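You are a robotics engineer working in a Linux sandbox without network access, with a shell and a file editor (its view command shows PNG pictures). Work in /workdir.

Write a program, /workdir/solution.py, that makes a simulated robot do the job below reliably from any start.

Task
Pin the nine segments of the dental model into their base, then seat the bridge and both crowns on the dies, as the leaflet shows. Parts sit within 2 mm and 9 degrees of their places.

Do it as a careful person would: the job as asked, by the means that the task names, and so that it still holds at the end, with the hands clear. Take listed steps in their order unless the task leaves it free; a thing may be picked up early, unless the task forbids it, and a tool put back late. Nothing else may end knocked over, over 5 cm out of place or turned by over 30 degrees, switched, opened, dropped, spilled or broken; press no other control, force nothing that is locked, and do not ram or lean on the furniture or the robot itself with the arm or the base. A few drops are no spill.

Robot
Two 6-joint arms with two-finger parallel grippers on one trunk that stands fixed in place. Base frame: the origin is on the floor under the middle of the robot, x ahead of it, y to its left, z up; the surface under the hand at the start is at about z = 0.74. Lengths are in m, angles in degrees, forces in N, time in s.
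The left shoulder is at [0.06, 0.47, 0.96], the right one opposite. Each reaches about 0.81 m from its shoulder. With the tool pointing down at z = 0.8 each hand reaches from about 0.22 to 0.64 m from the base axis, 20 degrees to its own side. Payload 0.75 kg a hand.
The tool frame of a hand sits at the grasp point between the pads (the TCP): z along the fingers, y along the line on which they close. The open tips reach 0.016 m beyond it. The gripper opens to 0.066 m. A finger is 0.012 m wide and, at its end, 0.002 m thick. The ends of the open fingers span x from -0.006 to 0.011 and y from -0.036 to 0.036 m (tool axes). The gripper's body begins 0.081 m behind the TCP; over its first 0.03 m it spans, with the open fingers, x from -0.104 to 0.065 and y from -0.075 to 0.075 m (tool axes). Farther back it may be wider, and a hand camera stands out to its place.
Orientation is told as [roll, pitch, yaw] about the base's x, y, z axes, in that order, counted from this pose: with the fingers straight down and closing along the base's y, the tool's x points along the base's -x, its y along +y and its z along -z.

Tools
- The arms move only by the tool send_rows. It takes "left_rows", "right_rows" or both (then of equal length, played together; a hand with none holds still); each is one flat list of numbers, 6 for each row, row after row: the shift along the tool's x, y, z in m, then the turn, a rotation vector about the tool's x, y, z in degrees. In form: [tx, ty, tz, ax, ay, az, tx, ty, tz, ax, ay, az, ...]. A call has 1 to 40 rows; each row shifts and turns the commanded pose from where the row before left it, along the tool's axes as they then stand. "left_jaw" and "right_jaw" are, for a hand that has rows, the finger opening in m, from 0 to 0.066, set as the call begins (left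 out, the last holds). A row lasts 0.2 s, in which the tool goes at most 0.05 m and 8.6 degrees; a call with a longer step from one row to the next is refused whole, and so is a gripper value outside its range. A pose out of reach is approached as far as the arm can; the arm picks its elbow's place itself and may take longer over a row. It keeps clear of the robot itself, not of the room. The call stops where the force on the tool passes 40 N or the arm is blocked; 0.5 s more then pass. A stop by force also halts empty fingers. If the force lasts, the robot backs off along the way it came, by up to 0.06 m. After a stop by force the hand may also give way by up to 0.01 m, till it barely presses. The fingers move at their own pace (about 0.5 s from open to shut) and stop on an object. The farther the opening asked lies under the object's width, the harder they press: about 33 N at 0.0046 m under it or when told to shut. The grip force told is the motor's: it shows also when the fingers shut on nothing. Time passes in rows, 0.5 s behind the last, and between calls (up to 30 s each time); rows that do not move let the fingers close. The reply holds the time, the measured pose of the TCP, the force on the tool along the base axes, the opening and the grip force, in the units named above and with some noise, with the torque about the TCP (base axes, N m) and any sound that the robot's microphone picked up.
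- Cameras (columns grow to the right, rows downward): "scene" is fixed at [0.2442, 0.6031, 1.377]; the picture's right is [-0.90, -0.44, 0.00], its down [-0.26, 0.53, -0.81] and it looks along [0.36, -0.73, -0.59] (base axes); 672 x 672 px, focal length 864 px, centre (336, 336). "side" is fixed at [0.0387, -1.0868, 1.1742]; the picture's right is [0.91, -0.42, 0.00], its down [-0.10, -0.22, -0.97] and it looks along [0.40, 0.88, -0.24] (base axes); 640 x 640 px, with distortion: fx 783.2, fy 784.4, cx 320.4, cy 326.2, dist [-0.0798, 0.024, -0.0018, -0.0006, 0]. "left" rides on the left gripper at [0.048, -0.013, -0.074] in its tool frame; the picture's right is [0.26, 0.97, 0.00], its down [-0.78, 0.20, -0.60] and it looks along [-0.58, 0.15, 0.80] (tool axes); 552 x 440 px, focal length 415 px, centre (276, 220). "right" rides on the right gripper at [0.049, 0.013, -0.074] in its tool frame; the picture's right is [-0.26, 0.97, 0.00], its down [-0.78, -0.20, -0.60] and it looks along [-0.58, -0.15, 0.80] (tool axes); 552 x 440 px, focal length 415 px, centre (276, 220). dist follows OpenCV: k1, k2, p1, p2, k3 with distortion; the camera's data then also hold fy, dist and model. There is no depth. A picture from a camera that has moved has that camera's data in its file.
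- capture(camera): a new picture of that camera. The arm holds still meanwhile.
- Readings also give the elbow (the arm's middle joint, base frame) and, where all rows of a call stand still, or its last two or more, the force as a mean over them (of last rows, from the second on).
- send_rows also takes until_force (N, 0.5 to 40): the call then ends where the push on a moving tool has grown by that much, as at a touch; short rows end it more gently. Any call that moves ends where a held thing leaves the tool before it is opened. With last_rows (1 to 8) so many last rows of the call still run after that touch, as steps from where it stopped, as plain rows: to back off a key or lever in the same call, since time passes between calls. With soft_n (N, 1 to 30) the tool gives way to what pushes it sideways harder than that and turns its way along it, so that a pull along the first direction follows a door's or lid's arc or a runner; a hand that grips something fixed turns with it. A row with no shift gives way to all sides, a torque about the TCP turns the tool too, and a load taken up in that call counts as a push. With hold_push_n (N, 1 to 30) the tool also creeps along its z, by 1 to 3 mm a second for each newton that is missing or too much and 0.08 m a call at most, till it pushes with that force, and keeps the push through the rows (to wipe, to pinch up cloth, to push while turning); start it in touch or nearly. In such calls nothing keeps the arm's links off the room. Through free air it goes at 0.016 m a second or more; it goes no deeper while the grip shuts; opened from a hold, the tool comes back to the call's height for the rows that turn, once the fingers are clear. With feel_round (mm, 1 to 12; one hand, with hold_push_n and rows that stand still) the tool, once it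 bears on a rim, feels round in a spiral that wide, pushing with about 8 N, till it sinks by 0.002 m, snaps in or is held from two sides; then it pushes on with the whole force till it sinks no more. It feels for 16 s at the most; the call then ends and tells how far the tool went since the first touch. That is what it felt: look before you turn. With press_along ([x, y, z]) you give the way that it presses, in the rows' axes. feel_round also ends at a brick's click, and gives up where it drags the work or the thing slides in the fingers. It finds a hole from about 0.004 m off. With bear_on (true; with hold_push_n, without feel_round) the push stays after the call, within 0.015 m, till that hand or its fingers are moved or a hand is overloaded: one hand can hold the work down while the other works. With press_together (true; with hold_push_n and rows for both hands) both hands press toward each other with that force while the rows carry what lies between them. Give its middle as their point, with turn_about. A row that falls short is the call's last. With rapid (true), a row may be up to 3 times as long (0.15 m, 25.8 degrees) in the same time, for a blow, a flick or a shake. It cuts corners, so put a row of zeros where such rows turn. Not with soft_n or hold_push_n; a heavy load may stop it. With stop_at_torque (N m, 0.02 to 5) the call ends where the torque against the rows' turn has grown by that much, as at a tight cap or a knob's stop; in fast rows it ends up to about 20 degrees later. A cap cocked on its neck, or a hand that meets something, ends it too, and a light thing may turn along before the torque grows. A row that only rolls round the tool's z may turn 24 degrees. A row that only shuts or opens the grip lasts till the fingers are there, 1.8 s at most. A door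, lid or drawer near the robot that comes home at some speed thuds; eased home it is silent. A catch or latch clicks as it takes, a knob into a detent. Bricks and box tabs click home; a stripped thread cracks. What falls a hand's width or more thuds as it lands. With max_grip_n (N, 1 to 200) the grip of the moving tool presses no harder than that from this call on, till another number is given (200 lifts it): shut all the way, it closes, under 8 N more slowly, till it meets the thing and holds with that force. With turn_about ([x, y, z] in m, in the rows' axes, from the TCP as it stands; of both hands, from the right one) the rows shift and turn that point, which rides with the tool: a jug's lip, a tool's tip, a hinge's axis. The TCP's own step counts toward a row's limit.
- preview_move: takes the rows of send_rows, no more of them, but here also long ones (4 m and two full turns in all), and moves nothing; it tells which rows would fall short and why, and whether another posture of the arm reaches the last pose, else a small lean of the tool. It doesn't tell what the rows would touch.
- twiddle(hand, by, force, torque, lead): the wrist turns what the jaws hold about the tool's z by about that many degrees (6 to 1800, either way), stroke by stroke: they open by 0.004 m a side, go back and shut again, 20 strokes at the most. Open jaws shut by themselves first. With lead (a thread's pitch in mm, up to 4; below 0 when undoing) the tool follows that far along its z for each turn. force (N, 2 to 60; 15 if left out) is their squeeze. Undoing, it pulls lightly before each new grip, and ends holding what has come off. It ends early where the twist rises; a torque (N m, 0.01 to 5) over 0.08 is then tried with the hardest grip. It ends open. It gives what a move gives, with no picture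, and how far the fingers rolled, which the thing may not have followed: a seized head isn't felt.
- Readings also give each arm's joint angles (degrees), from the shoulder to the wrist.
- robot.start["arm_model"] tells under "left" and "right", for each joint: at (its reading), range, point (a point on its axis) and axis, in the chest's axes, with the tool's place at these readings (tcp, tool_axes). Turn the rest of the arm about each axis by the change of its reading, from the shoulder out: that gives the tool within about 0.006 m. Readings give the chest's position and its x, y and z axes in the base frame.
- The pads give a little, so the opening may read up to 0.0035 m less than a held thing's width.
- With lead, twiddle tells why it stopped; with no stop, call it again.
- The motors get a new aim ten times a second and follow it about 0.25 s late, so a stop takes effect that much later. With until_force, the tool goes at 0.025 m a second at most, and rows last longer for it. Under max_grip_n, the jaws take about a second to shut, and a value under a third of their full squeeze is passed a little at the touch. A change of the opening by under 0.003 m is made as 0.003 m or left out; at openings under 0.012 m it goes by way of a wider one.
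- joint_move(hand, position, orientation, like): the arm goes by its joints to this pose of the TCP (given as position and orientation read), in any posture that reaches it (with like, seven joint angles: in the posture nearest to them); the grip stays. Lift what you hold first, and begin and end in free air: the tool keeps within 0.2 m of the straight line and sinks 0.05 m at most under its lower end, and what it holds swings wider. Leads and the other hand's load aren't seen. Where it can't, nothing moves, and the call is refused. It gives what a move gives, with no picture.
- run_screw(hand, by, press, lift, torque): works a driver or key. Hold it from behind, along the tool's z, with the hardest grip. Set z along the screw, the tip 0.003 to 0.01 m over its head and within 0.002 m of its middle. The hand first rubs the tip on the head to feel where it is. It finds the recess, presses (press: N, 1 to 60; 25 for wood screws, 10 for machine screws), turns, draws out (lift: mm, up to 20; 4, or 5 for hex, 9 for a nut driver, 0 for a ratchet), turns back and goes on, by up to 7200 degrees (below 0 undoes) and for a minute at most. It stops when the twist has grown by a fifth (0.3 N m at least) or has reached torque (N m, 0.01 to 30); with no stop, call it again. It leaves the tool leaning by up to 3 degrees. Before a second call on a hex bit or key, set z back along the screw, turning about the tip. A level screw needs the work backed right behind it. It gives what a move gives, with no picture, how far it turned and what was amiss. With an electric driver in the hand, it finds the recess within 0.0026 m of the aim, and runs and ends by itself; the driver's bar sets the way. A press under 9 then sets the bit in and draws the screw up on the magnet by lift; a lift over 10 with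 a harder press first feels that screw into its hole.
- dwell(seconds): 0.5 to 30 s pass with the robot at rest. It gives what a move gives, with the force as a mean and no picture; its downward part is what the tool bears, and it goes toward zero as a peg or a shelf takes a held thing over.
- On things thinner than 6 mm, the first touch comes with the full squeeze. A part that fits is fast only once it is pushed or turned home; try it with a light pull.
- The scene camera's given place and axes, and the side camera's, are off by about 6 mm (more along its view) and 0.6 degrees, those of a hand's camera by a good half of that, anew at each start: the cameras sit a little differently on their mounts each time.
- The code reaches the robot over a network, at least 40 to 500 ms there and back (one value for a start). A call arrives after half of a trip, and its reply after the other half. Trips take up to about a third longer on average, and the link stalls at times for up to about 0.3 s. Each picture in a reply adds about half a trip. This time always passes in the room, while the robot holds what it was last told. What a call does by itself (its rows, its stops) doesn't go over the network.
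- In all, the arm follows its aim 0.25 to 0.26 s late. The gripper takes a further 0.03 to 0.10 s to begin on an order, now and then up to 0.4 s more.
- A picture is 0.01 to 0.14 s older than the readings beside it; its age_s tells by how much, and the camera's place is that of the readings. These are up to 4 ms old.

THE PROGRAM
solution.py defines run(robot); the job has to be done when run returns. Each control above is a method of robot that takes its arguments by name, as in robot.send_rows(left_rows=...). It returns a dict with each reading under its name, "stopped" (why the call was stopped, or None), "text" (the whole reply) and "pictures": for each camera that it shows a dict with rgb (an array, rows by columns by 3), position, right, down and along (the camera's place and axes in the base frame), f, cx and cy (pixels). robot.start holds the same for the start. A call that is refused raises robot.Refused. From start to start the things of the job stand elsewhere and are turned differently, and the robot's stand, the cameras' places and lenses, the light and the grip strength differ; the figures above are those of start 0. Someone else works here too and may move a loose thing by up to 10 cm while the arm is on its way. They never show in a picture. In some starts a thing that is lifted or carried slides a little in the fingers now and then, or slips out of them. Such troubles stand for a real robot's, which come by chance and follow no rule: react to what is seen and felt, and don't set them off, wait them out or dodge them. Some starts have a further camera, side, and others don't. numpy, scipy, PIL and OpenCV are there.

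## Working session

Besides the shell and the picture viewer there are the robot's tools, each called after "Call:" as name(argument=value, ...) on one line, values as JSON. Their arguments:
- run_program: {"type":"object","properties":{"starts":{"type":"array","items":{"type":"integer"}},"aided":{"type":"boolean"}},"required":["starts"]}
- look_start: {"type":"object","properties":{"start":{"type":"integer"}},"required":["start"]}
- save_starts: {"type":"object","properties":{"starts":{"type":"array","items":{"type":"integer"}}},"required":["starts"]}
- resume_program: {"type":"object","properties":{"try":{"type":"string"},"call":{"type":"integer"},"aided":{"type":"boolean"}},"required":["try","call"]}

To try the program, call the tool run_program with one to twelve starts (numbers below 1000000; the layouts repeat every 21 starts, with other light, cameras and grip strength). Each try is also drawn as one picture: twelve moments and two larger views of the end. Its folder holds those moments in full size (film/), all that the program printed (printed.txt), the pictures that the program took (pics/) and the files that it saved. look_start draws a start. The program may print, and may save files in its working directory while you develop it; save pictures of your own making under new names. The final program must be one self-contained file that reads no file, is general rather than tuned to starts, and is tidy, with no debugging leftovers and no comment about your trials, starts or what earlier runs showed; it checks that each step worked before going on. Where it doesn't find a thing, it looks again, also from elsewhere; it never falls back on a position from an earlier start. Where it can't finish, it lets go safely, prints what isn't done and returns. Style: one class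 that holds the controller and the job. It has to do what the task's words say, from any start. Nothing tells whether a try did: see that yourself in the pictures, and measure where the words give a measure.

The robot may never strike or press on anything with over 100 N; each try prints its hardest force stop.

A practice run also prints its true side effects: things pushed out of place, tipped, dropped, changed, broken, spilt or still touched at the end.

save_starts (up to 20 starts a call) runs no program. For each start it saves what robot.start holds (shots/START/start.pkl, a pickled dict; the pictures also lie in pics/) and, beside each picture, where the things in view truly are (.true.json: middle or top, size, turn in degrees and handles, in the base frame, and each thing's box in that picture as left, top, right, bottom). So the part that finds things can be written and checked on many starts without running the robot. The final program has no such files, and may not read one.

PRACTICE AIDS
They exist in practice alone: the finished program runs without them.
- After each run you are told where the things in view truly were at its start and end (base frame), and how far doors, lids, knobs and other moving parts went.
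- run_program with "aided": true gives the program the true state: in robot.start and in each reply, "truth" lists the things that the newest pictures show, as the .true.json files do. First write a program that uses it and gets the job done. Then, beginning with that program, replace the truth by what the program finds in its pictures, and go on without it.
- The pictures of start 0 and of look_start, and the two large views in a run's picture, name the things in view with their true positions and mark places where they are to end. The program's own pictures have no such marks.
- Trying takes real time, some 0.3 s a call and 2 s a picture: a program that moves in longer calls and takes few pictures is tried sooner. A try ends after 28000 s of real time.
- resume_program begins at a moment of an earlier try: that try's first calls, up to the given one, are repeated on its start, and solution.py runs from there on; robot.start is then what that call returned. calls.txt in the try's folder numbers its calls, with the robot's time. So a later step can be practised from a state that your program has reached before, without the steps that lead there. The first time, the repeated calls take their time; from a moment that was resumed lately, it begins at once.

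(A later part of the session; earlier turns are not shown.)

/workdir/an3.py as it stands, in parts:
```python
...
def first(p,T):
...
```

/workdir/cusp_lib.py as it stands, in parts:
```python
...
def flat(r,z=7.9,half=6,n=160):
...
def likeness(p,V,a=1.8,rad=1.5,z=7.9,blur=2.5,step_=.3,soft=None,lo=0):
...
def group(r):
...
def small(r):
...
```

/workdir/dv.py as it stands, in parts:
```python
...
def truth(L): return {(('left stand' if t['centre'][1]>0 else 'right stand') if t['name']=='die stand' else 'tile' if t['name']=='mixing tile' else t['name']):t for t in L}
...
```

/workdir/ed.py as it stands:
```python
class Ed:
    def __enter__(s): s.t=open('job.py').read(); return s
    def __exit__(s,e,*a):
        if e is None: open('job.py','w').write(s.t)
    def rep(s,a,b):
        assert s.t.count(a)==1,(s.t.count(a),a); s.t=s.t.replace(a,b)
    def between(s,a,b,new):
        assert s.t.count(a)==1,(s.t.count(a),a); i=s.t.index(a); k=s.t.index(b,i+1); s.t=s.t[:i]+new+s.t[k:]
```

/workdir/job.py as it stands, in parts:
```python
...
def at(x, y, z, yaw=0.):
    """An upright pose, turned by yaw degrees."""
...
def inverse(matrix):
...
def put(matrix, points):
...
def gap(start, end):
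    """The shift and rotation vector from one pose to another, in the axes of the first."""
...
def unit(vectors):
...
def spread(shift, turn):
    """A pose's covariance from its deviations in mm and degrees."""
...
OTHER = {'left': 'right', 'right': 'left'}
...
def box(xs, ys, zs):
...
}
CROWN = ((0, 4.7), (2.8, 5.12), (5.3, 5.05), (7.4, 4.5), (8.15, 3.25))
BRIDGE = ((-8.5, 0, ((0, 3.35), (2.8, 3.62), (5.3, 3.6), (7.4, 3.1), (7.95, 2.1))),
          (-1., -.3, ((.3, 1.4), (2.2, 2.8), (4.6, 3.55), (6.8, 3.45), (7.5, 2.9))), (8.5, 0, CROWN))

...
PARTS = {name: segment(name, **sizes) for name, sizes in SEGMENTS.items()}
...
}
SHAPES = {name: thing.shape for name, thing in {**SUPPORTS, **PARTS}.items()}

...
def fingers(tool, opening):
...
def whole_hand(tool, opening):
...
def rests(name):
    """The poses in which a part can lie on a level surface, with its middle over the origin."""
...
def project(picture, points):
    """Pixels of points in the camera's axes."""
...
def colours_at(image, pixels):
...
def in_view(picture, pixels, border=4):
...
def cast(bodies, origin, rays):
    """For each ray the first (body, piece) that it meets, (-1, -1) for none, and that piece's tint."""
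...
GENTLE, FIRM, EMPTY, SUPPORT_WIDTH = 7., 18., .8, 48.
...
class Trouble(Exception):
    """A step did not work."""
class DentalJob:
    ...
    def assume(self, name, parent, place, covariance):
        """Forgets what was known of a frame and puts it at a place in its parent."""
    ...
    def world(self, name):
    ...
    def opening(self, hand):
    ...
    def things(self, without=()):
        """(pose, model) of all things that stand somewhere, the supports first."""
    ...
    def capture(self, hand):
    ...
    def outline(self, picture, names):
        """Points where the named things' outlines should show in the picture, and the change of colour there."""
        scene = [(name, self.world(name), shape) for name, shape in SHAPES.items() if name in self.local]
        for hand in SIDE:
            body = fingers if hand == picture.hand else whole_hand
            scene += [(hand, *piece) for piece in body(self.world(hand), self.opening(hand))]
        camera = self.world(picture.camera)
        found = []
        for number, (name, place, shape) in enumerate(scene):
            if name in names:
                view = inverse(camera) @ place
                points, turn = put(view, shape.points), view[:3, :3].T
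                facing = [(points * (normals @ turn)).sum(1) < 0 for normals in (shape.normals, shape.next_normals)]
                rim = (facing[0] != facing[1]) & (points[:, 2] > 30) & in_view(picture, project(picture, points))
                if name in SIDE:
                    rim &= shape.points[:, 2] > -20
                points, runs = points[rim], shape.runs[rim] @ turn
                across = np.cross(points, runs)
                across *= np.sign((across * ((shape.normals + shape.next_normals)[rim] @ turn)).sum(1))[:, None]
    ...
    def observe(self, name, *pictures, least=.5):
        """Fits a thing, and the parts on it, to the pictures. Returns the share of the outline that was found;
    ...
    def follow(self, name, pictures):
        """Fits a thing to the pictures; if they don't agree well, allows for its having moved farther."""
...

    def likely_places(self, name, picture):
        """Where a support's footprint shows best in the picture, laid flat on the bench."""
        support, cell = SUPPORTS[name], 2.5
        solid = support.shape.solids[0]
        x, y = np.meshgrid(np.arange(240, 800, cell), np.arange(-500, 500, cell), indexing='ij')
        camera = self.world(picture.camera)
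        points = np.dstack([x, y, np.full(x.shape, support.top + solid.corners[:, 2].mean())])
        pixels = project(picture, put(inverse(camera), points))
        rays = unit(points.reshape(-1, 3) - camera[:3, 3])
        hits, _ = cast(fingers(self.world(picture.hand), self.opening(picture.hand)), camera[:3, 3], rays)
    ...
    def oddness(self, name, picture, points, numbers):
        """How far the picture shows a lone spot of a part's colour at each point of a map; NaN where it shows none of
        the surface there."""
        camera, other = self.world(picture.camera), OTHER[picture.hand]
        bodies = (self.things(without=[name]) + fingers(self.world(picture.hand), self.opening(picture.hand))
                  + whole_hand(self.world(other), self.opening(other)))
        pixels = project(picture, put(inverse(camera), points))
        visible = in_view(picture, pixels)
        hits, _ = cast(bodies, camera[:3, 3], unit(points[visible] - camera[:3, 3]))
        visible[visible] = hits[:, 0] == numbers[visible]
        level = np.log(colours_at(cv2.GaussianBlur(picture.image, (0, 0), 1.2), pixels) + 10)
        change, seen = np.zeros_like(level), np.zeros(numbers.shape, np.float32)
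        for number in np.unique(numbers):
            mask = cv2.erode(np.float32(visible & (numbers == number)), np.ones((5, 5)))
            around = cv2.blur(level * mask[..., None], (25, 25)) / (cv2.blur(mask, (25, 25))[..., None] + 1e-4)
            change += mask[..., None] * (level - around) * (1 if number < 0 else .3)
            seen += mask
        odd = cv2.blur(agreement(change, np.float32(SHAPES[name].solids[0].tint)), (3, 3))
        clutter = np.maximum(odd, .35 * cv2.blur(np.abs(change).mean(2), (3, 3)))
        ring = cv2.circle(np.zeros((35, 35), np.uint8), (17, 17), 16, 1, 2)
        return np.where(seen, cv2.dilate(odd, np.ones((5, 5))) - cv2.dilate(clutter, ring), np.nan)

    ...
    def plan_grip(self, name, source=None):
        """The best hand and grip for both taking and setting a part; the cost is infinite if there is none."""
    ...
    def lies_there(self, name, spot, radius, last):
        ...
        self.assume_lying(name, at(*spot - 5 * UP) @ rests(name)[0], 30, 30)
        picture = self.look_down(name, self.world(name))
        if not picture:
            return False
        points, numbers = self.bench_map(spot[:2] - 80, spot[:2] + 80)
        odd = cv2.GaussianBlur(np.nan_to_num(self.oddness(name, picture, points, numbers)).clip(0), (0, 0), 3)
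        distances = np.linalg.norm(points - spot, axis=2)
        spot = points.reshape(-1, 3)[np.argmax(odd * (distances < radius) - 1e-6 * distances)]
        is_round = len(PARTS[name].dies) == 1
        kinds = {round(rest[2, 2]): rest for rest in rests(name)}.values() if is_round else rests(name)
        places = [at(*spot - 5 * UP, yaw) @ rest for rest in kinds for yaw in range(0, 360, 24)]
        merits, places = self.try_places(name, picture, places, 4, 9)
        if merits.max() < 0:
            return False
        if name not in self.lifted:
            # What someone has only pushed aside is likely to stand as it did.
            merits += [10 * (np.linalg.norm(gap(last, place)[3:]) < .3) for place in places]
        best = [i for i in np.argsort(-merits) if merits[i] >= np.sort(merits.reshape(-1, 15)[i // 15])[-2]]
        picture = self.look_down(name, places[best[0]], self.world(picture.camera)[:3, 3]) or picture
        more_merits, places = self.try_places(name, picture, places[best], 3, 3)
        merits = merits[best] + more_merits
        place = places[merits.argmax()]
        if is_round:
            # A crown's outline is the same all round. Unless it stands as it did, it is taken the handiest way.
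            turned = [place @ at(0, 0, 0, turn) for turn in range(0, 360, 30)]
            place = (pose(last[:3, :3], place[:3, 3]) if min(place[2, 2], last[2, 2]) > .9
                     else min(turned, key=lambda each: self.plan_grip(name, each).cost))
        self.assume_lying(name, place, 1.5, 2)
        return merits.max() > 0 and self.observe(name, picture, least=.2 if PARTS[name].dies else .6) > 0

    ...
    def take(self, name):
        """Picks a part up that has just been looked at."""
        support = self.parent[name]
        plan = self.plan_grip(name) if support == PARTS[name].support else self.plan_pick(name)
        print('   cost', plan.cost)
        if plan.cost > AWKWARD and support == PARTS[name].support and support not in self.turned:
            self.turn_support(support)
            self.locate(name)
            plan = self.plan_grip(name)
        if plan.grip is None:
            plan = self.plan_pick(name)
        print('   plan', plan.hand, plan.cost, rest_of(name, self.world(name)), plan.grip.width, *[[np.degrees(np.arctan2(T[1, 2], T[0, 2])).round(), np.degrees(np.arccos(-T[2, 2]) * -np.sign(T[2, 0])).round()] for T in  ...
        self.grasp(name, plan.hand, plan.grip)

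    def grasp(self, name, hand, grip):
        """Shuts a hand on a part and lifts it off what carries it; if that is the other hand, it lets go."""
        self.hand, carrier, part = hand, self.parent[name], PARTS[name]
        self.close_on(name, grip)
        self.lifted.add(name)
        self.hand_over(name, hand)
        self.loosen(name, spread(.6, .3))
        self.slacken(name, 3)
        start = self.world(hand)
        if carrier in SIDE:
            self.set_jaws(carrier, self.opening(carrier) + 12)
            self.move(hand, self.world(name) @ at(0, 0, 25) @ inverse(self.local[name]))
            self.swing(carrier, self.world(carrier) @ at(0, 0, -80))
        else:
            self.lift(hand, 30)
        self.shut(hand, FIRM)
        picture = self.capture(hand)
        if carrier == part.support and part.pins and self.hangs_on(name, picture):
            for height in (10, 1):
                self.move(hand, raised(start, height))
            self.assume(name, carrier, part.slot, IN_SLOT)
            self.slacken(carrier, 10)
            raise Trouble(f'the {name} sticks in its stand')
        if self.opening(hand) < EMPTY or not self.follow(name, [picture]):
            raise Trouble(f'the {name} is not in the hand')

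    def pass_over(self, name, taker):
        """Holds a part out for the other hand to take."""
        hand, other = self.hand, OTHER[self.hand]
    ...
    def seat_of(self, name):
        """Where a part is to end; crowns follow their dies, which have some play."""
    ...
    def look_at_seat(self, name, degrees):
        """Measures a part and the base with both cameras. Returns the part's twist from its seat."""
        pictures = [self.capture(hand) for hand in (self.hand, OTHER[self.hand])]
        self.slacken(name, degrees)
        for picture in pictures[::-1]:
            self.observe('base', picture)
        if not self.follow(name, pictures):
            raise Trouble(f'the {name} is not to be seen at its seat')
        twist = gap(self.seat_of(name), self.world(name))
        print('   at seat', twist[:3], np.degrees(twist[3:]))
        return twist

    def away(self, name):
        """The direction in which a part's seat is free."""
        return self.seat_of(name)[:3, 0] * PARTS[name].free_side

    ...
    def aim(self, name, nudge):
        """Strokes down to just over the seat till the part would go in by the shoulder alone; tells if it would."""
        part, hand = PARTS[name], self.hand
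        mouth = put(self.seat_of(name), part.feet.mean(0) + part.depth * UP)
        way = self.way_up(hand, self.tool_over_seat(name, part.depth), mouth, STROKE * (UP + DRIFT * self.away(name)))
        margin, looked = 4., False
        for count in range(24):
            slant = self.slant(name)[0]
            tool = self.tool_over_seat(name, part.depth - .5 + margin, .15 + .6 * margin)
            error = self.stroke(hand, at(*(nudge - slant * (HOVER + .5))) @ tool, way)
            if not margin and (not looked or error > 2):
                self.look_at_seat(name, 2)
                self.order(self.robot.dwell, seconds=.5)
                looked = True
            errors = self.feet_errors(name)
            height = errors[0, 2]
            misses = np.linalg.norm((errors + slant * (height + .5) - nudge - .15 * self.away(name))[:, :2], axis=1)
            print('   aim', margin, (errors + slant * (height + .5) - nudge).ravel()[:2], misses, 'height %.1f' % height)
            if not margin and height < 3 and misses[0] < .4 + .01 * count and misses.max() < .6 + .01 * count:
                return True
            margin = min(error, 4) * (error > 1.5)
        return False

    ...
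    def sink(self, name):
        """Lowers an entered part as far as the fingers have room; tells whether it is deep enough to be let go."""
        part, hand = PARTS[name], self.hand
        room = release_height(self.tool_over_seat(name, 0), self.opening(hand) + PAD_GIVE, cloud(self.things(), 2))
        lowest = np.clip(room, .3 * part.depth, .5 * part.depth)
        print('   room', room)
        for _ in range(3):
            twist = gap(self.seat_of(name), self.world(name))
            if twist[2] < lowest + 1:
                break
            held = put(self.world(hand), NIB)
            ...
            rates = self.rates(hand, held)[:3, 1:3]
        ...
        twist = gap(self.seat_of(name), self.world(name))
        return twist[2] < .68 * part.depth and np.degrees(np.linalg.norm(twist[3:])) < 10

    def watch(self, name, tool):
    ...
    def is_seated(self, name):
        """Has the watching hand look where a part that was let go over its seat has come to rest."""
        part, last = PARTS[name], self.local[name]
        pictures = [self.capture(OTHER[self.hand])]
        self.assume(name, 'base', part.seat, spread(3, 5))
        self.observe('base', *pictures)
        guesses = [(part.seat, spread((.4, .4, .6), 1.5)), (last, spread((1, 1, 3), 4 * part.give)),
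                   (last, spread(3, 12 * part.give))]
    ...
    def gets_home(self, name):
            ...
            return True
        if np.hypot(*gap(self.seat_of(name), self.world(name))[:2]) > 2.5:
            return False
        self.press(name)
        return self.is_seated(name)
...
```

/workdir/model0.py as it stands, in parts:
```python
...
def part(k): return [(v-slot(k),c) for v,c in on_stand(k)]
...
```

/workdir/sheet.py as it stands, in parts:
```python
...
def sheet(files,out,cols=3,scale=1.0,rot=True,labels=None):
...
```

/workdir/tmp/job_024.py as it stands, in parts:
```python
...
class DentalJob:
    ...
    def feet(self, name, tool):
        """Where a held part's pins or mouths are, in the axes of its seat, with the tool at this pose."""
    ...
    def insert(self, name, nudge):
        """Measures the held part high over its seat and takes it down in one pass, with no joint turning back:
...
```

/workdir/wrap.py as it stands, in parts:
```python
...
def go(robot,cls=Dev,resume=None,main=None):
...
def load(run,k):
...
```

```bash
cd /workdir && python3 - <<'E'
from cusp_lib import *
R=[r for r in D if group(r) in('tile-near','tile-far','held')]
W=np.array([r['name'][0]=='w' for r in R])
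def ev(**kw):
    S=[likeness(small(r),r['V'],**kw) for r in R]; e=np.array([s.argmax()-45 for s in S]); pk=np.array([s.max() for s in S])
    bad=abs(e)>6
    print(kw,'bad %d'%bad.sum(),'badpk',np.sort(pk[bad])[-5:].round(2),'cover>.35 w %.2f g %.2f'%(np.mean(pk[W]>.35),np.mean(pk[~W]>.35)),'rms %.2f'%np.sqrt(np.mean(e[~bad&(pk>.35)]**2.)),flush=True)
    return e,pk
for a,rad,soft in product((1.85,1.9),(1.5,1.7),(None,1)): e,pk=ev(a=a,rad=rad,blur=0,soft=soft,z=8.)
e,pk=ev(a=1.87,rad=1.6,blur=0,soft=1,z=8.)
I=[i for i in np.argsort(pk)[:16]]+[i for i in np.argsort(-abs(e)*(pk>.25))[:8]]
sheet([flat(R[i])[...,::-1].astype(np.uint8) for i in I],'tmp/a.png',8,1,rot=False,labels=['%s %d %.2f %d'%(group(R[i])[-4:],R[i]['el'],pk[i],e[i]) for i in I])
E
```

```text
{'a': 1.85, 'rad': 1.5, 'blur': 0, 'soft': None, 'z': 8.0} bad 7 badpk [0.25 0.34 0.39 0.43 0.54] cover>.35 w 0.95 g 0.98 rms 1.10
{'a': 1.85, 'rad': 1.5, 'blur': 0, 'soft': 1, 'z': 8.0} bad 7 badpk [0.2  0.27 0.36 0.39 0.54] cover>.35 w 0.95 g 0.98 rms 1.22
{'a': 1.85, 'rad': 1.7, 'blur': 0, 'soft': None, 'z': 8.0} bad 8 badpk [0.3  0.36 0.43 0.44 0.55] cover>.35 w 0.92 g 0.98 rms 1.03
{'a': 1.85, 'rad': 1.7, 'blur': 0, 'soft': 1, 'z': 8.0} bad 7 badpk [0.29 0.37 0.44 0.47 0.55] cover>.35 w 0.93 g 0.98 rms 1.06
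{'a': 1.9, 'rad': 1.5, 'blur': 0, 'soft': None, 'z': 8.0} bad 7 badpk [0.27 0.34 0.41 0.44 0.54] cover>.35 w 0.96 g 0.99 rms 1.16
{'a': 1.9, 'rad': 1.5, 'blur': 0, 'soft': 1, 'z': 8.0} bad 9 badpk [0.36 0.37 0.42 0.44 0.53] cover>.35 w 0.96 g 0.99 rms 1.18
{'a': 1.9, 'rad': 1.7, 'blur': 0, 'soft': None, 'z': 8.0} bad 8 badpk [0.33 0.37 0.43 0.47 0.54] cover>.35 w 0.92 g 0.98 rms 1.04
{'a': 1.9, 'rad': 1.7, 'blur': 0, 'soft': 1, 'z': 8.0} bad 7 badpk [0.3  0.38 0.44 0.49 0.54] cover>.35 w 0.94 g 0.98 rms 1.09
{'a': 1.87, 'rad': 1.6, 'blur': 0, 'soft': 1, 'z': 8.0} bad 9 badpk [0.36 0.4  0.44 0.45 0.56] cover>.35 w 0.94 g 0.98 rms 1.10
```

View /workdir/tmp/a.png

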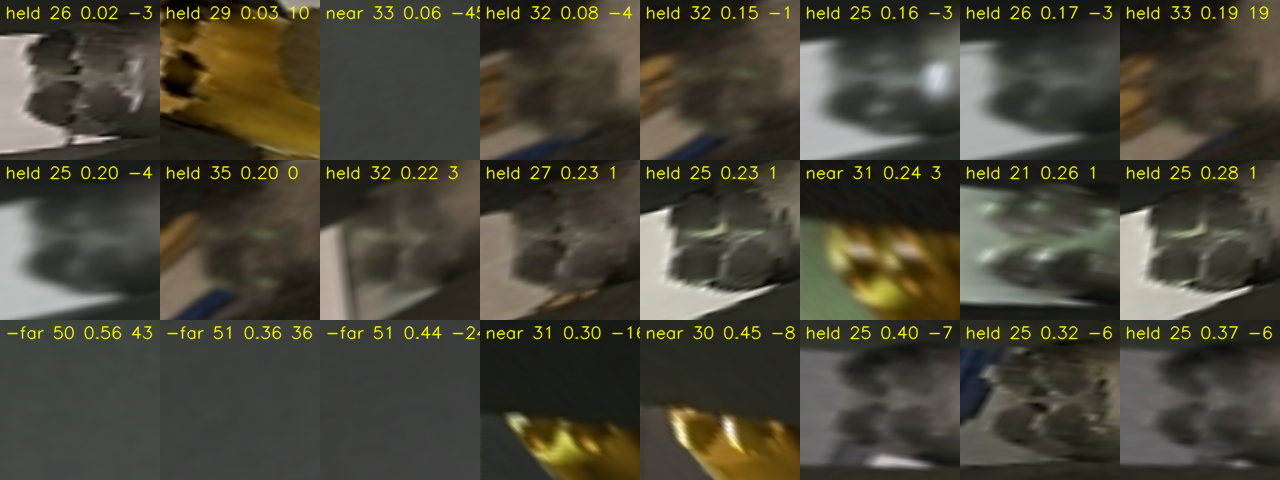

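```bash
cd /workdir && python3 - <<'E'
from cusp_lib import *
logs={}
def true_yaw(r):
    if r['run'] not in logs:
        seen={};T={}
        for n,k,kw,rep in pickle.load(open(f"runs/{r['run']}/calls.pkl",'rb')):
            t=truth(rep.get('truth') or []); T[n]={a:b['yaw'] for a,b in t.items()}
        logs[r['run']]=T
    return logs[r['run']][r['n']].get(r['name'])
for g in ('tile-near','held','seat'):
  for c in 'gw':
    out=[]
    for r in D:
        if group(r)!=g or r['name'][0]!=c: continue
        t=true_yaw(r)
        if t is None: continue
        s=likeness(small(r),r['V'],a=1.87,rad=1.5,blur=0,z=8.)
        out.append(((r['yaw']-t+45)%90-45,(r['yaw']+s.argmax()-45-t+45)%90-45,s.max(),r['el'],r['run'],r['n']))
    b,e,pk,el=np.array([o[:4] for o in out]).T; ok=pk>.4
    print(g,c,len(out),'belief %.1f+-%.1f max %.0f'%(b.mean(),b.std(),abs(b).max()),'est %.1f+-%.1f'%(e[ok].mean(),e[ok].std()),'cover %.2f'%ok.mean(),[(round(o[0]),round(o[1]),round(o[2],2),round(o[3]),o[4][-3:],o[5]) for o in out if o[2]>.4 and abs(o[1])>4.5][:8])
E
```

```text
tile-near g 193 belief 0.1+-0.8 max 2 est -0.1+-1.1 cover 0.98 [(-1, -8, np.float32(0.43), 31, 't39', 855)]
tile-near w 175 belief -0.1+-0.7 max 2 est -0.2+-1.0 cover 0.99 []
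held g 125 belief 0.4+-1.1 max 4 est -0.1+-1.2 cover 0.98 []
held w 126 belief -0.3+-1.3 max 4 est -0.5+-1.2 cover 0.87 [(1, -5, np.float32(0.42), 25, '115', 987), (0, -5, np.float32(0.43), 25, 't31', 1004)]
seat g 33 belief 0.7+-1.5 max 3 est -2.8+-5.0 cover 0.70 [(-2, -7, np.float32(0.87), 21, 't30', 938), (3, -17, np.float32(0.56), 19, 't32', 946), (0, -8, np.float32(0.89), 18, '115', 910), (2, -15, np.float32(0.58), 19, 't14', 993), (0, -6, np.float32(0.43), 32, 't22', 1041), (-3, -8, np.float32(0.88), 19, 't31', 947)]
seat w 28 belief -0.4+-1.7 max 4 est 1.4+-2.9 cover 0.93 [(-1, 5, np.float32(0.79), 19, 'rt6', 1109), (0, 7, np.float32(0.62), 18, 't39', 1033), (0, 6, np.float32(0.76), 19, '116', 1152), (1, 6, np.float32(0.77), 18, 't17', 923)]
```

```bash
cd /workdir && python3 - <<'E'
from ed import Ed
with Ed() as e:
    e.rep("""CROWN = ((0, 4.7), (2.8, 5.12), (5.3, 5.05), (7.4, 4.5), (8.15, 3.25))
""","""CROWN = ((0, 4.7), (2.8, 5.12), (5.3, 5.05), (7.4, 4.5), (8.15, 3.25))
CUSPS, CUSP_RADIUS = box((-1.87, 1.87), (-1.87, 1.87), [8]), 1.5
""")
    e.rep("""SHAPES = {name: thing.shape""","""CROWNS = [name for name, part in PARTS.items() if len(part.dies) == 1]
SHAPES = {name: thing.shape""")
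    e.rep("""    def likely_places(self, name, picture):
""","""    def screens(self, name, picture):
        \"\"\"(pose, model) of all that could hide a part in a picture, the supports first.\"\"\"
        other = OTHER[picture.hand]
        return (self.things(without=[name]) + fingers(self.world(picture.hand), self.opening(picture.hand))
                + whole_hand(self.world(other), self.opening(other)))

    def read_cusps(self, name, picture):
        \"\"\"A crown's outline is the same all round, but its cusps show how it is turned: at the true yaw the picture
        is alike at all four. Corrects the yaw where that is plain to see.\"\"\"
        place, camera = self.world(name), self.world(picture.camera)
        turns, grid, eye = np.arange(-45, 45), np.linspace(-CUSP_RADIUS, CUSP_RADIUS, 11), camera[:3, 3]
        patch = np.array([point for point in box(grid, grid, [0]) if np.linalg.norm(point) <= CUSP_RADIUS])
        cusps = np.array([put(at(0, 0, 0, turn), CUSPS) for turn in turns]).reshape(-1, 3)
        pixels = project(picture, put(inverse(camera) @ place, cusps[:, None] + patch))
        hits, _ = cast([(place, SHAPES[name])] + self.screens(name, picture), eye, unit(put(place, cusps) - eye))
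        if unit(put(inverse(place), eye))[2] < .34 or hits[:, 0].any() or not in_view(picture, pixels).all():
            print('   cusps hidden', unit(put(inverse(place), eye))[2], np.mean(hits[:, 0] != 0))
            return
        levels = np.log(colours_at(picture.image, pixels) + 10)
        patterns = unit((levels - levels.mean(1, keepdims=True)).reshape(len(turns), 4, -1))
        likeness = ((patterns.sum(1) ** 2).sum(1) - 4) / 12
        turn = turns[likeness.argmax()]
        print('   cusps', turn, likeness.max(), likeness[45])
        if likeness.max() > .4 and abs(turn) > 3:
            self.local[name] = self.local[name] @ at(0, 0, 0, turn)

    def likely_places(self, name, picture):
""")
    e.rep("""        camera, other = self.world(picture.camera), OTHER[picture.hand]
        bodies = (self.things(without=[name]) + fingers(self.world(picture.hand), self.opening(picture.hand))
                  + whole_hand(self.world(other), self.opening(other)))
        pixels = project(picture, put(inverse(camera), points))
        visible = in_view(picture, pixels)
        hits, _ = cast(bodies, camera[:3, 3], unit(points[visible] - camera[:3, 3]))
""","""        camera = self.world(picture.camera)
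        pixels = project(picture, put(inverse(camera), points))
        visible = in_view(picture, pixels)
        hits, _ = cast(self.screens(name, picture), camera[:3, 3], unit(points[visible] - camera[:3, 3]))
""")
    e.rep("""        is_round = len(PARTS[name].dies) == 1
        kinds = {round(rest[2, 2]): rest for rest in rests(name)}.values() if is_round else rests(name)
""","""        kinds = {round(rest[2, 2]): rest for rest in rests(name)}.values() if name in CROWNS else rests(name)
""")
    e.rep("""        if is_round:
            # A crown's outline is the same all round. Unless it stands as it did, it is taken the handiest way.
""","""        if name in CROWNS:
            # Till its cusps are seen, a crown that doesn't stand as it did is thought to lie the handiest way.
""")
    e.rep("""        support = self.parent[name]
        plan = self.plan_grip(name) if support""","""        support = self.parent[name]
        if name in CROWNS:
            self.read_cusps(name, self.capture(self.hand))
        plan = self.plan_grip(name) if support""")
    e.rep("""        if self.opening(hand) < EMPTY or not self.follow(name, [picture]):
            raise Trouble(f'the {name} is not in the hand')
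""","""        if self.opening(hand) < EMPTY or not self.follow(name, [picture]):
            raise Trouble(f'the {name} is not in the hand')
        if name in CROWNS:
            self.read_cusps(name, picture)
""")
    e.rep("""            raise Trouble(f'the {name} is not to be seen at its seat')
        twist = gap(self.seat_of(name), self.world(name))
        print('   at seat'""","""            raise Trouble(f'the {name} is not to be seen at its seat')
        if name in CROWNS:
            self.read_cusps(name, pictures[0])
        twist = gap(self.seat_of(name), self.world(name))
        print('   at seat'""")
    e.rep("""    def away(self, name):
""","""    def misturn(self, name):
        \"\"\"By how many degrees a crown is turned from its place; other parts are lined up by their two feet.\"\"\"
        return np.degrees(gap(self.seat_of(name), self.world(name))[5]) * (name in CROWNS)

    def away(self, name):
""")
    e.rep("""            if not margin and height < 3 and misses[0] < .4 + .01 * count and misses.max() < .6 + .01 * count:
                return True
""","""            centred = misses[0] < .4 + .01 * count and misses.max() < .6 + .01 * count
            if not margin and height < 3 and centred and abs(self.misturn(name)) < 4:
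                return True
""")
    e.rep("""        return twist[2] < .68 * part.depth and np.degrees(np.linalg.norm(twist[3:])) < 10
""","""        return twist[2] < .68 * part.depth and np.degrees(np.linalg.norm(twist[3:])) < 10 and abs(self.misturn(name)) < 6
""")
    e.rep("""        part, last = PARTS[name], self.local[name]
        pictures = [self.capture(OTHER[self.hand])]
        self.assume(name, 'base', part.seat, spread(3, 5))
        self.observe('base', *pictures)
        guesses = [(part.seat, spread((.4, .4, .6), 1.5)), (last,""","""        part, last = PARTS[name], self.local[name]
        home, pictures = part.seat @ at(0, 0, 0, self.misturn(name)), [self.capture(OTHER[self.hand])]
        self.assume(name, 'base', home, spread(3, 5))
        self.observe('base', *pictures)
        guesses = [(home, spread((.4, .4, .6), 1.5)), (last,""")
    e.rep("""            raise Trouble(f'the {name} is not to be seen at its seat')
        twist = gap(self.seat_of(name), self.world(name))
        print('   SEATED'""","""            raise Trouble(f'the {name} is not to be seen at its seat')
        if name in CROWNS:
            picture = self.capture(self.hand)
            if self.observe('base', picture):
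                self.read_cusps(name, picture)
        twist = gap(self.seat_of(name), self.world(name))
        print('   SEATED'""")
    e.rep("""        if np.hypot(*gap(self.seat_of(name), self.world(name))[:2]) > 2.5:
            return False
""","""        if np.hypot(*gap(self.seat_of(name), self.world(name))[:2]) > 2.5 or abs(self.misturn(name)) > 6:
            return False
""")
E
awk 'length>120' job.py | grep -v "print('   "; grep -n "CROWNS = " job.py; grep -n "^== " runs/056_start105/full.txt | tail -3
```

```text
        return twist[2] < .68 * part.depth and np.degrees(np.linalg.norm(twist[3:])) < 10 and abs(self.misturn(name)) < 6
365:CROWNS = [name for name, part in PARTS.items() if len(part.dies) == 1]
616:== silver call 751 t 782.1
683:== gold call 819 t 854.1
743:== white call 890 t 931.3
```

```bash
cd /workdir && python3 - <<'E'
from ed import Ed
with Ed() as e:
    e.rep("""        return twist[2] < .68 * part.depth and np.degrees(np.linalg.norm(twist[3:])) < 10 and abs(self.misturn(name)) < 6
""","""        straight = np.degrees(np.linalg.norm(twist[3:])) < 10 and abs(self.misturn(name)) < 6
        return straight and twist[2] < .68 * part.depth
""")
E
cat >> wrap.py <<'E'
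class Twister(Some):
    """misjudges a crown's yaw, and is blind to the cusps till some stage"""
    parts=('pre','blu','gre','gol','whi'); blind=None; stage=None
    def fit(s,name):
        s.blind=None
        if name in CROWNS:
            r=np.random.default_rng(int(s.reply['t']*10)); s.blind=r.choice(['grasp','aim','enter','is_seated','is_seated']); s.err=r.choice([-1,1])*r.uniform(10,30)
            print('  ## twist',name,s.blind,round(s.err)); s.local[name]=s.local[name]@at(0,0,0,s.err)
        super().fit(name)
    def read_cusps(s,name,p):
        if s.blind and s.blind in [f.name for f in traceback.extract_stack()]: s.blind=None
        if not s.blind: print('   c%d true'%p.n,s.robot.seen[name][1],'belief %.0f'%np.degrees(np.arctan2(*s.world(name)[1::-1,0]))); super().read_cusps(name,p)
E
cat > solution.py <<'E'
import sys; sys.path.insert(0,'/workdir')
from wrap import *
def run(robot): go(robot,Twister)
E
python3 - <<'E'
from wrap import *
j,name,P=load('056_start105',max(int(os.path.basename(f)[:3]) for f in glob.glob('runs/056_start105/obs/[0-9]*.pkl'))-3)
print(name); j.observe(name,*P,least=.2); j.read_cusps('white crown',P[0]); print(j.misturn('white crown'))
E
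```

```text
base
   cusps -2 0.773657 0.7491148
-0.16077615303158496
```

Call:
run_program(starts=[127,128,129,130,131,132,133,134], aided=true)

```text
start 127: the program ran to its end; ended at 626 s after 510 calls; force stops 0; side effects: none; picture: runs/062_start127/film.png
truly, at the start (base frame, m): front teeth segment middle [0.59, 0.222, 0.768], turned -106.0 degrees; canine segment middle [0.574, 0.178, 0.768], turned -106.0 degrees; premolar segment middle [0.407, -0.116, 0.768], turned -86.0 degrees; blue die middle [0.416, -0.225, 0.767], turned -86.0 degrees; green die middle [0.564, 0.145, 0.767], turned -106.0 degrees; purple die middle [0.41, -0.151, 0.767], turned -86.0 degrees; bare ridge segment middle [0.418, -0.258, 0.763], turned -86.0 degrees; red die middle [0.601, 0.27, 0.767], turned -106.0 degrees; back molar segment middle [0.413, -0.187, 0.767], turned -86.0 degrees; gold crown middle [0.577, -0.194, 0.75], turned -114.0 degrees; white crown middle [0.541, -0.277, 0.75], turned -114.0 degrees; silver bridge middle [0.559, -0.236, 0.75], turned -24.0 degrees; die stand middle [0.413, -0.187, 0.751], turned -86.0 degrees; mixing tile middle [0.559, -0.235, 0.743], turned -114.0 degrees; die stand middle [0.582, 0.207, 0.751], turned -106.0 degrees; leaflet middle [0.773, -0.014, 0.873], turned -87.0 degrees
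truly, at the end (base frame, m): front teeth segment middle [0.59, 0.222, 0.768], turned -106.0 degrees; canine segment middle [0.574, 0.178, 0.768], turned -106.0 degrees; premolar segment middle [0.533, -0.009, 0.79], turned -157.0 degrees; blue die middle [0.546, -0.005, 0.789], turned -168.0 degrees; green die middle [0.559, -0.003, 0.789], turned -176.0 degrees; purple die middle [0.41, -0.151, 0.767], turned -86.0 degrees; bare ridge segment middle [0.418, -0.258, 0.763], turned -86.0 degrees; red die middle [0.601, 0.27, 0.767], turned -106.0 degrees; back molar segment middle [0.413, -0.187, 0.767], turned -86.0 degrees; gold crown middle [0.546, -0.005, 0.803], turned -168.0 degrees; white crown middle [0.558, -0.003, 0.803], turned 180.0 degrees; silver bridge middle [0.559, -0.236, 0.75], turned -24.0 degrees; die stand middle [0.582, 0.207, 0.751], turned -106.0 degrees; leaflet middle [0.773, -0.014, 0.873], turned -87.0 degrees; die stand middle [0.413, -0.187, 0.751], turned -86.0 degrees; mixing tile middle [0.559, -0.235, 0.743], turned -114.0 degrees
done 5 cpu 64

start 128: the program ran to its end; ended at 454 s after 436 calls; force stops 0; side effects: none; picture: runs/062_start128/film.png
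truly, at the start (base frame, m): front teeth segment middle [0.546, 0.183, 0.768], turned -96.0 degrees; canine segment middle [0.538, 0.137, 0.768], turned -96.0 degrees; premolar segment middle [0.443, -0.173, 0.768], turned -86.0 degrees; blue die middle [0.452, -0.283, 0.767], turned -86.0 degrees; green die middle [0.534, 0.103, 0.767], turned -96.0 degrees; purple die middle [0.446, -0.209, 0.767], turned -86.0 degrees; bare ridge segment middle [0.454, -0.316, 0.763], turned -86.0 degrees; red die middle [0.548, 0.232, 0.767], turned -96.0 degrees; back molar segment middle [0.449, -0.245, 0.767], turned -86.0 degrees; gold crown middle [0.544, -0.187, 0.75], turned -98.0 degrees; white crown middle [0.533, -0.276, 0.75], turned -98.0 degrees; silver bridge middle [0.539, -0.232, 0.75], turned -8.0 degrees; die stand middle [0.449, -0.245, 0.751], turned -86.0 degrees; mixing tile middle [0.538, -0.232, 0.743], turned -98.0 degrees; die stand middle [0.541, 0.167, 0.751], turned -96.0 degrees
truly, at the end (base frame, m): front teeth segment middle [0.546, 0.183, 0.768], turned -96.0 degrees; canine segment middle [0.538, 0.137, 0.768], turned -96.0 degrees; premolar segment middle [0.533, -0.009, 0.79], turned -157.0 degrees; blue die middle [0.546, -0.005, 0.789], turned -168.0 degrees; green die middle [0.558, -0.003, 0.789], turned -176.0 degrees; purple die middle [0.446, -0.209, 0.767], turned -86.0 degrees; bare ridge segment middle [0.454, -0.316, 0.763], turned -86.0 degrees; red die middle [0.548, 0.232, 0.767], turned -96.0 degrees; back molar segment middle [0.449, -0.245, 0.767], turned -86.0 degrees; gold crown middle [0.546, -0.005, 0.803], turned -167.0 degrees; white crown middle [0.558, -0.003, 0.803], turned -146.0 degrees; silver bridge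 middle [0.539, -0.232, 0.75], turned -8.0 degrees; die stand middle [0.541, 0.167, 0.751], turned -96.0 degrees; leaflet middle [0.71, 0.125, 0.873], turned -91.0 degrees; mixing tile middle [0.538, -0.232, 0.743], turned -98.0 degrees; die stand middle [0.449, -0.245, 0.751], turned -86.0 degrees
done 5 cpu 57

start 129: the program ran to its end; ended at 1107 s after 864 calls; force stops 0; side effects: none; picture: runs/062_start129/film.png
truly, at the start (base frame, m): front teeth segment middle [0.44, 0.126, 0.768], turned -118.0 degrees; canine segment middle [0.416, 0.086, 0.768], turned -118.0 degrees; premolar segment middle [0.401, -0.168, 0.768], turned -71.0 degrees; blue die middle [0.437, -0.272, 0.767], turned -71.0 degrees; green die middle [0.4, 0.056, 0.767], turned -118.0 degrees; purple die middle [0.413, -0.202, 0.767], turned -71.0 degrees; bare ridge segment middle [0.448, -0.303, 0.763], turned -71.0 degrees; red die middle [0.461, 0.171, 0.767], turned -118.0 degrees; back molar segment middle [0.425, -0.236, 0.767], turned -71.0 degrees; gold crown middle [0.604, -0.192, 0.75], turned -106.0 degrees; white crown middle [0.58, -0.279, 0.75], turned -106.0 degrees; silver bridge middle [0.592, -0.236, 0.75], turned -16.0 degrees; die stand middle [0.43, 0.113, 0.751], turned -118.0 degrees; die stand middle [0.425, -0.236, 0.751], turned -71.0 degrees; mixing tile middle [0.592, -0.235, 0.743], turned -106.0 degrees
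truly, at the end (base frame, m): front teeth segment middle [0.44, 0.126, 0.768], turned -118.0 degrees; canine segment middle [0.416, 0.086, 0.768], turned -118.0 degrees; premolar segment middle [0.533, -0.009, 0.79], turned -157.0 degrees; blue die middle [0.546, -0.004, 0.789], turned -168.0 degrees; green die middle [0.558, -0.003, 0.789], turned -175.0 degrees; purple die middle [0.412, -0.202, 0.767], turned -70.0 degrees; bare ridge segment middle [0.448, -0.304, 0.763], turned -70.0 degrees; red die middle [0.461, 0.171, 0.767], turned -118.0 degrees; back molar segment middle [0.424, -0.236, 0.767], turned -70.0 degrees; gold crown middle [0.547, -0.005, 0.803], turned -168.0 degrees; white crown middle [0.342, -0.304, 0.744], turned -70.0 degrees; silver bridge middle [0.571, -0.258, 0.75], turned -36.0 degrees; die stand middle [0.43, 0.113, 0.751], turned -118.0 degrees; die stand middle [0.424, -0.236, 0.751], turned -70.0 degrees; mixing tile middle [0.571, -0.258, 0.743], turned -126.0 degrees
done 4 cpu 311

start 130: the program ran to its end; ended at 627 s after 585 calls; force stops 0; side effects: none; picture: runs/062_start130/film.png
truly, at the start (base frame, m): front teeth segment middle [0.485, 0.14, 0.768], turned -79.0 degrees; canine segment middle [0.491, 0.093, 0.768], turned -79.0 degrees; premolar segment middle [0.442, -0.109, 0.768], turned -89.0 degrees; blue die middle [0.443, -0.218, 0.767], turned -89.0 degrees; green die middle [0.498, 0.06, 0.767], turned -79.0 degrees; purple die middle [0.442, -0.144, 0.767], turned -89.0 degrees; bare ridge segment middle [0.444, -0.252, 0.763], turned -89.0 degrees; red die middle [0.473, 0.187, 0.767], turned -79.0 degrees; back molar segment middle [0.443, -0.18, 0.767], turned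 -89.0 degrees; gold crown middle [0.632, -0.173, 0.75], turned -100.0 degrees; white crown middle [0.617, -0.262, 0.75], turned -100.0 degrees; silver bridge middle [0.625, -0.218, 0.75], turned -10.0 degrees; die stand middle [0.443, -0.18, 0.751], turned -89.0 degrees; die stand middle [0.485, 0.123, 0.751], turned -79.0 degrees; mixing tile middle [0.624, -0.218, 0.743], turned -100.0 degrees
truly, at the end (base frame, m): front teeth segment middle [0.485, 0.14, 0.768], turned -79.0 degrees; canine segment middle [0.491, 0.093, 0.768], turned -79.0 degrees; premolar segment middle [0.533, -0.009, 0.79], turned -157.0 degrees; blue die middle [0.546, -0.005, 0.789], turned -168.0 degrees; green die middle [0.559, -0.003, 0.789], turned -176.0 degrees; purple die middle [0.442, -0.144, 0.767], turned -89.0 degrees; bare ridge segment middle [0.444, -0.252, 0.763], turned -89.0 degrees; red die middle [0.473, 0.187, 0.767], turned -79.0 degrees; back molar segment middle [0.443, -0.18, 0.767], turned -89.0 degrees; gold crown middle [0.546, -0.005, 0.803], turned -169.0 degrees; white crown middle [0.557, -0.003, 0.803], turned -175.0 degrees; silver bridge middle [0.605, -0.217, 0.75], turned -30.0 degrees; die stand middle [0.485, 0.123, 0.751], turned -79.0 degrees; leaflet middle [0.781, -0.011, 0.873], turned -87.0 degrees; die stand middle [0.443, -0.18, 0.751], turned -89.0 degrees; mixing tile middle [0.604, -0.216, 0.743], turned -120.0 degrees
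done 5 cpu 69

start 131: the program ran to its end; ended at 559 s after 511 calls; force stops 0; side effects: none; picture: runs/062_start131/film.png
truly, at the start (base frame, m): front teeth segment middle [0.399, 0.18, 0.768], turned -53.0 degrees; canine segment middle [0.425, 0.142, 0.768], turned -53.0 degrees; premolar segment middle [0.378, -0.136, 0.768], turned -81.0 degrees; blue die middle [0.396, -0.244, 0.767], turned -81.0 degrees; green die middle [0.445, 0.114, 0.767], turned -53.0 degrees; purple die middle [0.384, -0.171, 0.767], turned -81.0 degrees; bare ridge segment middle [0.401, -0.277, 0.763], turned -81.0 degrees; red die middle [0.367, 0.217, 0.767], turned -53.0 degrees; back molar segment middle [0.39, -0.207, 0.767], turned -81.0 degrees; gold crown middle [0.533, -0.115, 0.75], turned -124.0 degrees; white crown middle [0.483, -0.19, 0.75], turned -124.0 degrees; silver bridge middle [0.508, -0.153, 0.75], turned -34.0 degrees; die stand middle [0.39, -0.207, 0.751], turned -81.0 degrees; die stand middle [0.406, 0.166, 0.751], turned -53.0 degrees; mixing tile middle [0.508, -0.153, 0.743], turned -124.0 degrees
truly, at the end (base frame, m): front teeth segment middle [0.399, 0.18, 0.768], turned -53.0 degrees; canine segment middle [0.425, 0.142, 0.768], turned -53.0 degrees; premolar segment middle [0.533, -0.009, 0.79], turned -157.0 degrees; blue die middle [0.546, -0.005, 0.789], turned -168.0 degrees; green die middle [0.558, -0.003, 0.789], turned -176.0 degrees; purple die middle [0.383, -0.171, 0.767], turned -80.0 degrees; bare ridge segment middle [0.401, -0.277, 0.763], turned -80.0 degrees; red die middle [0.367, 0.217, 0.767], turned -53.0 degrees; back molar segment middle [0.389, -0.207, 0.767], turned -80.0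 degrees; gold crown middle [0.546, -0.005, 0.803], turned -172.0 degrees; white crown middle [0.557, -0.003, 0.803], turned -157.0 degrees; silver bridge middle [0.508, -0.153, 0.75], turned -34.0 degrees; mixing tile middle [0.508, -0.153, 0.743], turned -124.0 degrees; leaflet middle [0.774, -0.03, 0.873], turned -82.0 degrees; die stand middle [0.406, 0.166, 0.751], turned -53.0 degrees; die stand middle [0.389, -0.207, 0.751], turned -80.0 degrees
done 5 cpu 51

start 132: the program ran to its end; ended at 505 s after 458 calls; force stops 0; side effects: none; picture: runs/062_start132/film.png
truly, at the start (base frame, m): front teeth segment middle [0.405, 0.154, 0.768], turned -79.0 degrees; canine segment middle [0.411, 0.108, 0.768], turned -79.0 degrees; premolar segment middle [0.397, -0.096, 0.768], turned -71.0 degrees; blue die middle [0.432, -0.2, 0.767], turned -71.0 degrees; green die middle [0.418, 0.074, 0.767], turned -79.0 degrees; purple die middle [0.408, -0.13, 0.767], turned -71.0 degrees; bare ridge segment middle [0.443, -0.232, 0.763], turned -71.0 degrees; red die middle [0.393, 0.201, 0.767], turned -79.0 degrees; back molar segment middle [0.42, -0.164, 0.767], turned -71.0 degrees; gold crown middle [0.564, -0.168, 0.75], turned -115.0 degrees; white crown middle [0.525, -0.249, 0.75], turned -115.0 degrees; silver bridge middle [0.545, -0.209, 0.75], turned -25.0 degrees; die stand middle [0.42, -0.164, 0.751], turned -71.0 degrees; mixing tile middle [0.544, -0.209, 0.743], turned -115.0 degrees; die stand middle [0.406, 0.138, 0.751], turned -79.0 degrees
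truly, at the end (base frame, m): front teeth segment middle [0.405, 0.154, 0.768], turned -79.0 degrees; canine segment middle [0.411, 0.108, 0.768], turned -79.0 degrees; premolar segment middle [0.533, -0.009, 0.79], turned -159.0 degrees; blue die middle [0.546, -0.005, 0.789], turned -168.0 degrees; green die middle [0.558, -0.003, 0.789], turned -176.0 degrees; purple die middle [0.407, -0.13, 0.767], turned -71.0 degrees; bare ridge segment middle [0.442, -0.232, 0.763], turned -71.0 degrees; red die middle [0.393, 0.201, 0.767], turned -79.0 degrees; back molar segment middle [0.419, -0.164, 0.767], turned -71.0 degrees; gold crown middle [0.546, -0.005, 0.803], turned -169.0 degrees; white crown middle [0.557, -0.003, 0.803], turned -175.0 degrees; silver bridge middle [0.545, -0.209, 0.75], turned -25.0 degrees; die stand middle [0.406, 0.138, 0.751], turned -79.0 degrees; leaflet middle [0.784, 0.003, 0.873], turned -83.0 degrees; die stand middle [0.419, -0.164, 0.751], turned -71.0 degrees; mixing tile middle [0.544, -0.209, 0.743], turned -115.0 degrees
done 5 cpu 58

start 133: the program ran to its end; ended at 573 s after 598 calls; force stops 0; side effects: none; picture: runs/062_start133/film.png
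truly, at the start (base frame, m): front teeth segment middle [0.42, 0.182, 0.768], turned -96.0 degrees; canine segment middle [0.412, 0.136, 0.768], turned -96.0 degrees; premolar segment middle [0.5, -0.164, 0.768], turned -110.0 degrees; blue die middle [0.462, -0.267, 0.767], turned -110.0 degrees; green die middle [0.409, 0.101, 0.767], turned -96.0 degrees; purple die middle [0.487, -0.198, 0.767], turned -110.0 degrees; bare ridge segment middle [0.45, -0.299, 0.763], turned -110.0 degrees; red die middle [0.422, 0.231, 0.767], turned -96.0 degrees; back molar segment middle [0.475, -0.232, 0.767], turned -110.0 degrees; gold crown middle [0.584, -0.209, 0.75], turned -85.0 degrees; white crown middle [0.592, -0.299, 0.75], turned -85.0 degrees; silver bridge middle [0.589, -0.254, 0.75], turned 5.0 degrees; die stand middle [0.416, 0.166, 0.751], turned -96.0 degrees; die stand middle [0.475, -0.231, 0.751], turned -110.0 degrees; mixing tile middle [0.588, -0.254, 0.743], turned -85.0 degrees; leaflet middle [0.747, 0.112, 0.873], turned -108.0 degrees
truly, at the end (base frame, m): front teeth segment middle [0.42, 0.182, 0.768], turned -96.0 degrees; canine segment middle [0.412, 0.136, 0.768], turned -96.0 degrees; premolar segment middle [0.533, -0.009, 0.79], turned -158.0 degrees; blue die middle [0.546, -0.005, 0.789], turned -168.0 degrees; green die middle [0.558, -0.003, 0.789], turned -176.0 degrees; purple die middle [0.487, -0.198, 0.767], turned -110.0 degrees; bare ridge segment middle [0.45, -0.299, 0.763], turned -110.0 degrees; red die middle [0.422, 0.231, 0.767], turned -96.0 degrees; back molar segment middle [0.475, -0.232, 0.767], turned -110.0 degrees; gold crown middle [0.546, -0.005, 0.803], turned -167.0 degrees; white crown middle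 [0.557, -0.003, 0.803], turned -176.0 degrees; silver bridge middle [0.567, -0.253, 0.75], turned -15.0 degrees; leaflet middle [0.747, 0.112, 0.873], turned -108.0 degrees; die stand middle [0.416, 0.166, 0.751], turned -96.0 degrees; die stand middle [0.475, -0.231, 0.751], turned -110.0 degrees; mixing tile middle [0.567, -0.253, 0.743], turned -105.0 degrees
done 5 cpu 66

start 134: the program ran to its end; ended at 587 s after 537 calls; force stops 0; side effects: none; picture: runs/062_start134/film.png
truly, at the start (base frame, m): front teeth segment middle [0.532, 0.205, 0.768], turned -107.0 degrees; canine segment middle [0.515, 0.161, 0.768], turned -107.0 degrees; premolar segment middle [0.433, -0.047, 0.768], turned -85.0 degrees; blue die middle [0.442, -0.156, 0.767], turned -85.0 degrees; green die middle [0.505, 0.128, 0.767], turned -107.0 degrees; purple die middle [0.436, -0.082, 0.767], turned -85.0 degrees; bare ridge segment middle [0.445, -0.189, 0.763], turned -85.0 degrees; red die middle [0.544, 0.252, 0.767], turned -107.0 degrees; back molar segment middle [0.439, -0.118, 0.767], turned -85.0 degrees; gold crown middle [0.512, -0.218, 0.75], turned -87.0 degrees; white crown middle [0.517, -0.308, 0.75], turned -87.0 degrees; silver bridge middle [0.515, -0.263, 0.75], turned 3.0 degrees; mixing tile middle [0.515, -0.263, 0.743], turned -87.0 degrees; die stand middle [0.439, -0.118, 0.751], turned -85.0 degrees; die stand middle [0.524, 0.19, 0.751], turned -107.0 degrees
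truly, at the end (base frame, m): front teeth segment middle [0.532, 0.205, 0.768], turned -108.0 degrees; canine segment middle [0.515, 0.162, 0.768], turned -108.0 degrees; premolar segment middle [0.533, -0.009, 0.79], turned -157.0 degrees; blue die middle [0.546, -0.004, 0.789], turned -167.0 degrees; green die middle [0.558, -0.003, 0.789], turned -176.0 degrees; purple die middle [0.434, -0.082, 0.767], turned -85.0 degrees; bare ridge segment middle [0.444, -0.189, 0.763], turned -85.0 degrees; red die middle [0.544, 0.252, 0.767], turned -108.0 degrees; back molar segment middle [0.438, -0.118, 0.767], turned -85.0 degrees; gold crown middle [0.546, -0.004, 0.803], turned -169.0 degrees; white crown middle [0.557, -0.003, 0.803], turned -178.0 degrees; silver bridge middle [0.516, -0.263, 0.75], turned 3.0 degrees; die stand middle [0.524, 0.191, 0.751], turned -108.0 degrees; die stand middle [0.438, -0.118, 0.751], turned -85.0 degrees; leaflet middle [0.768, 0.004, 0.873], turned -95.0 degrees; mixing tile middle [0.515, -0.263, 0.743], turned -87.0 degrees
done 5 cpu 67
```

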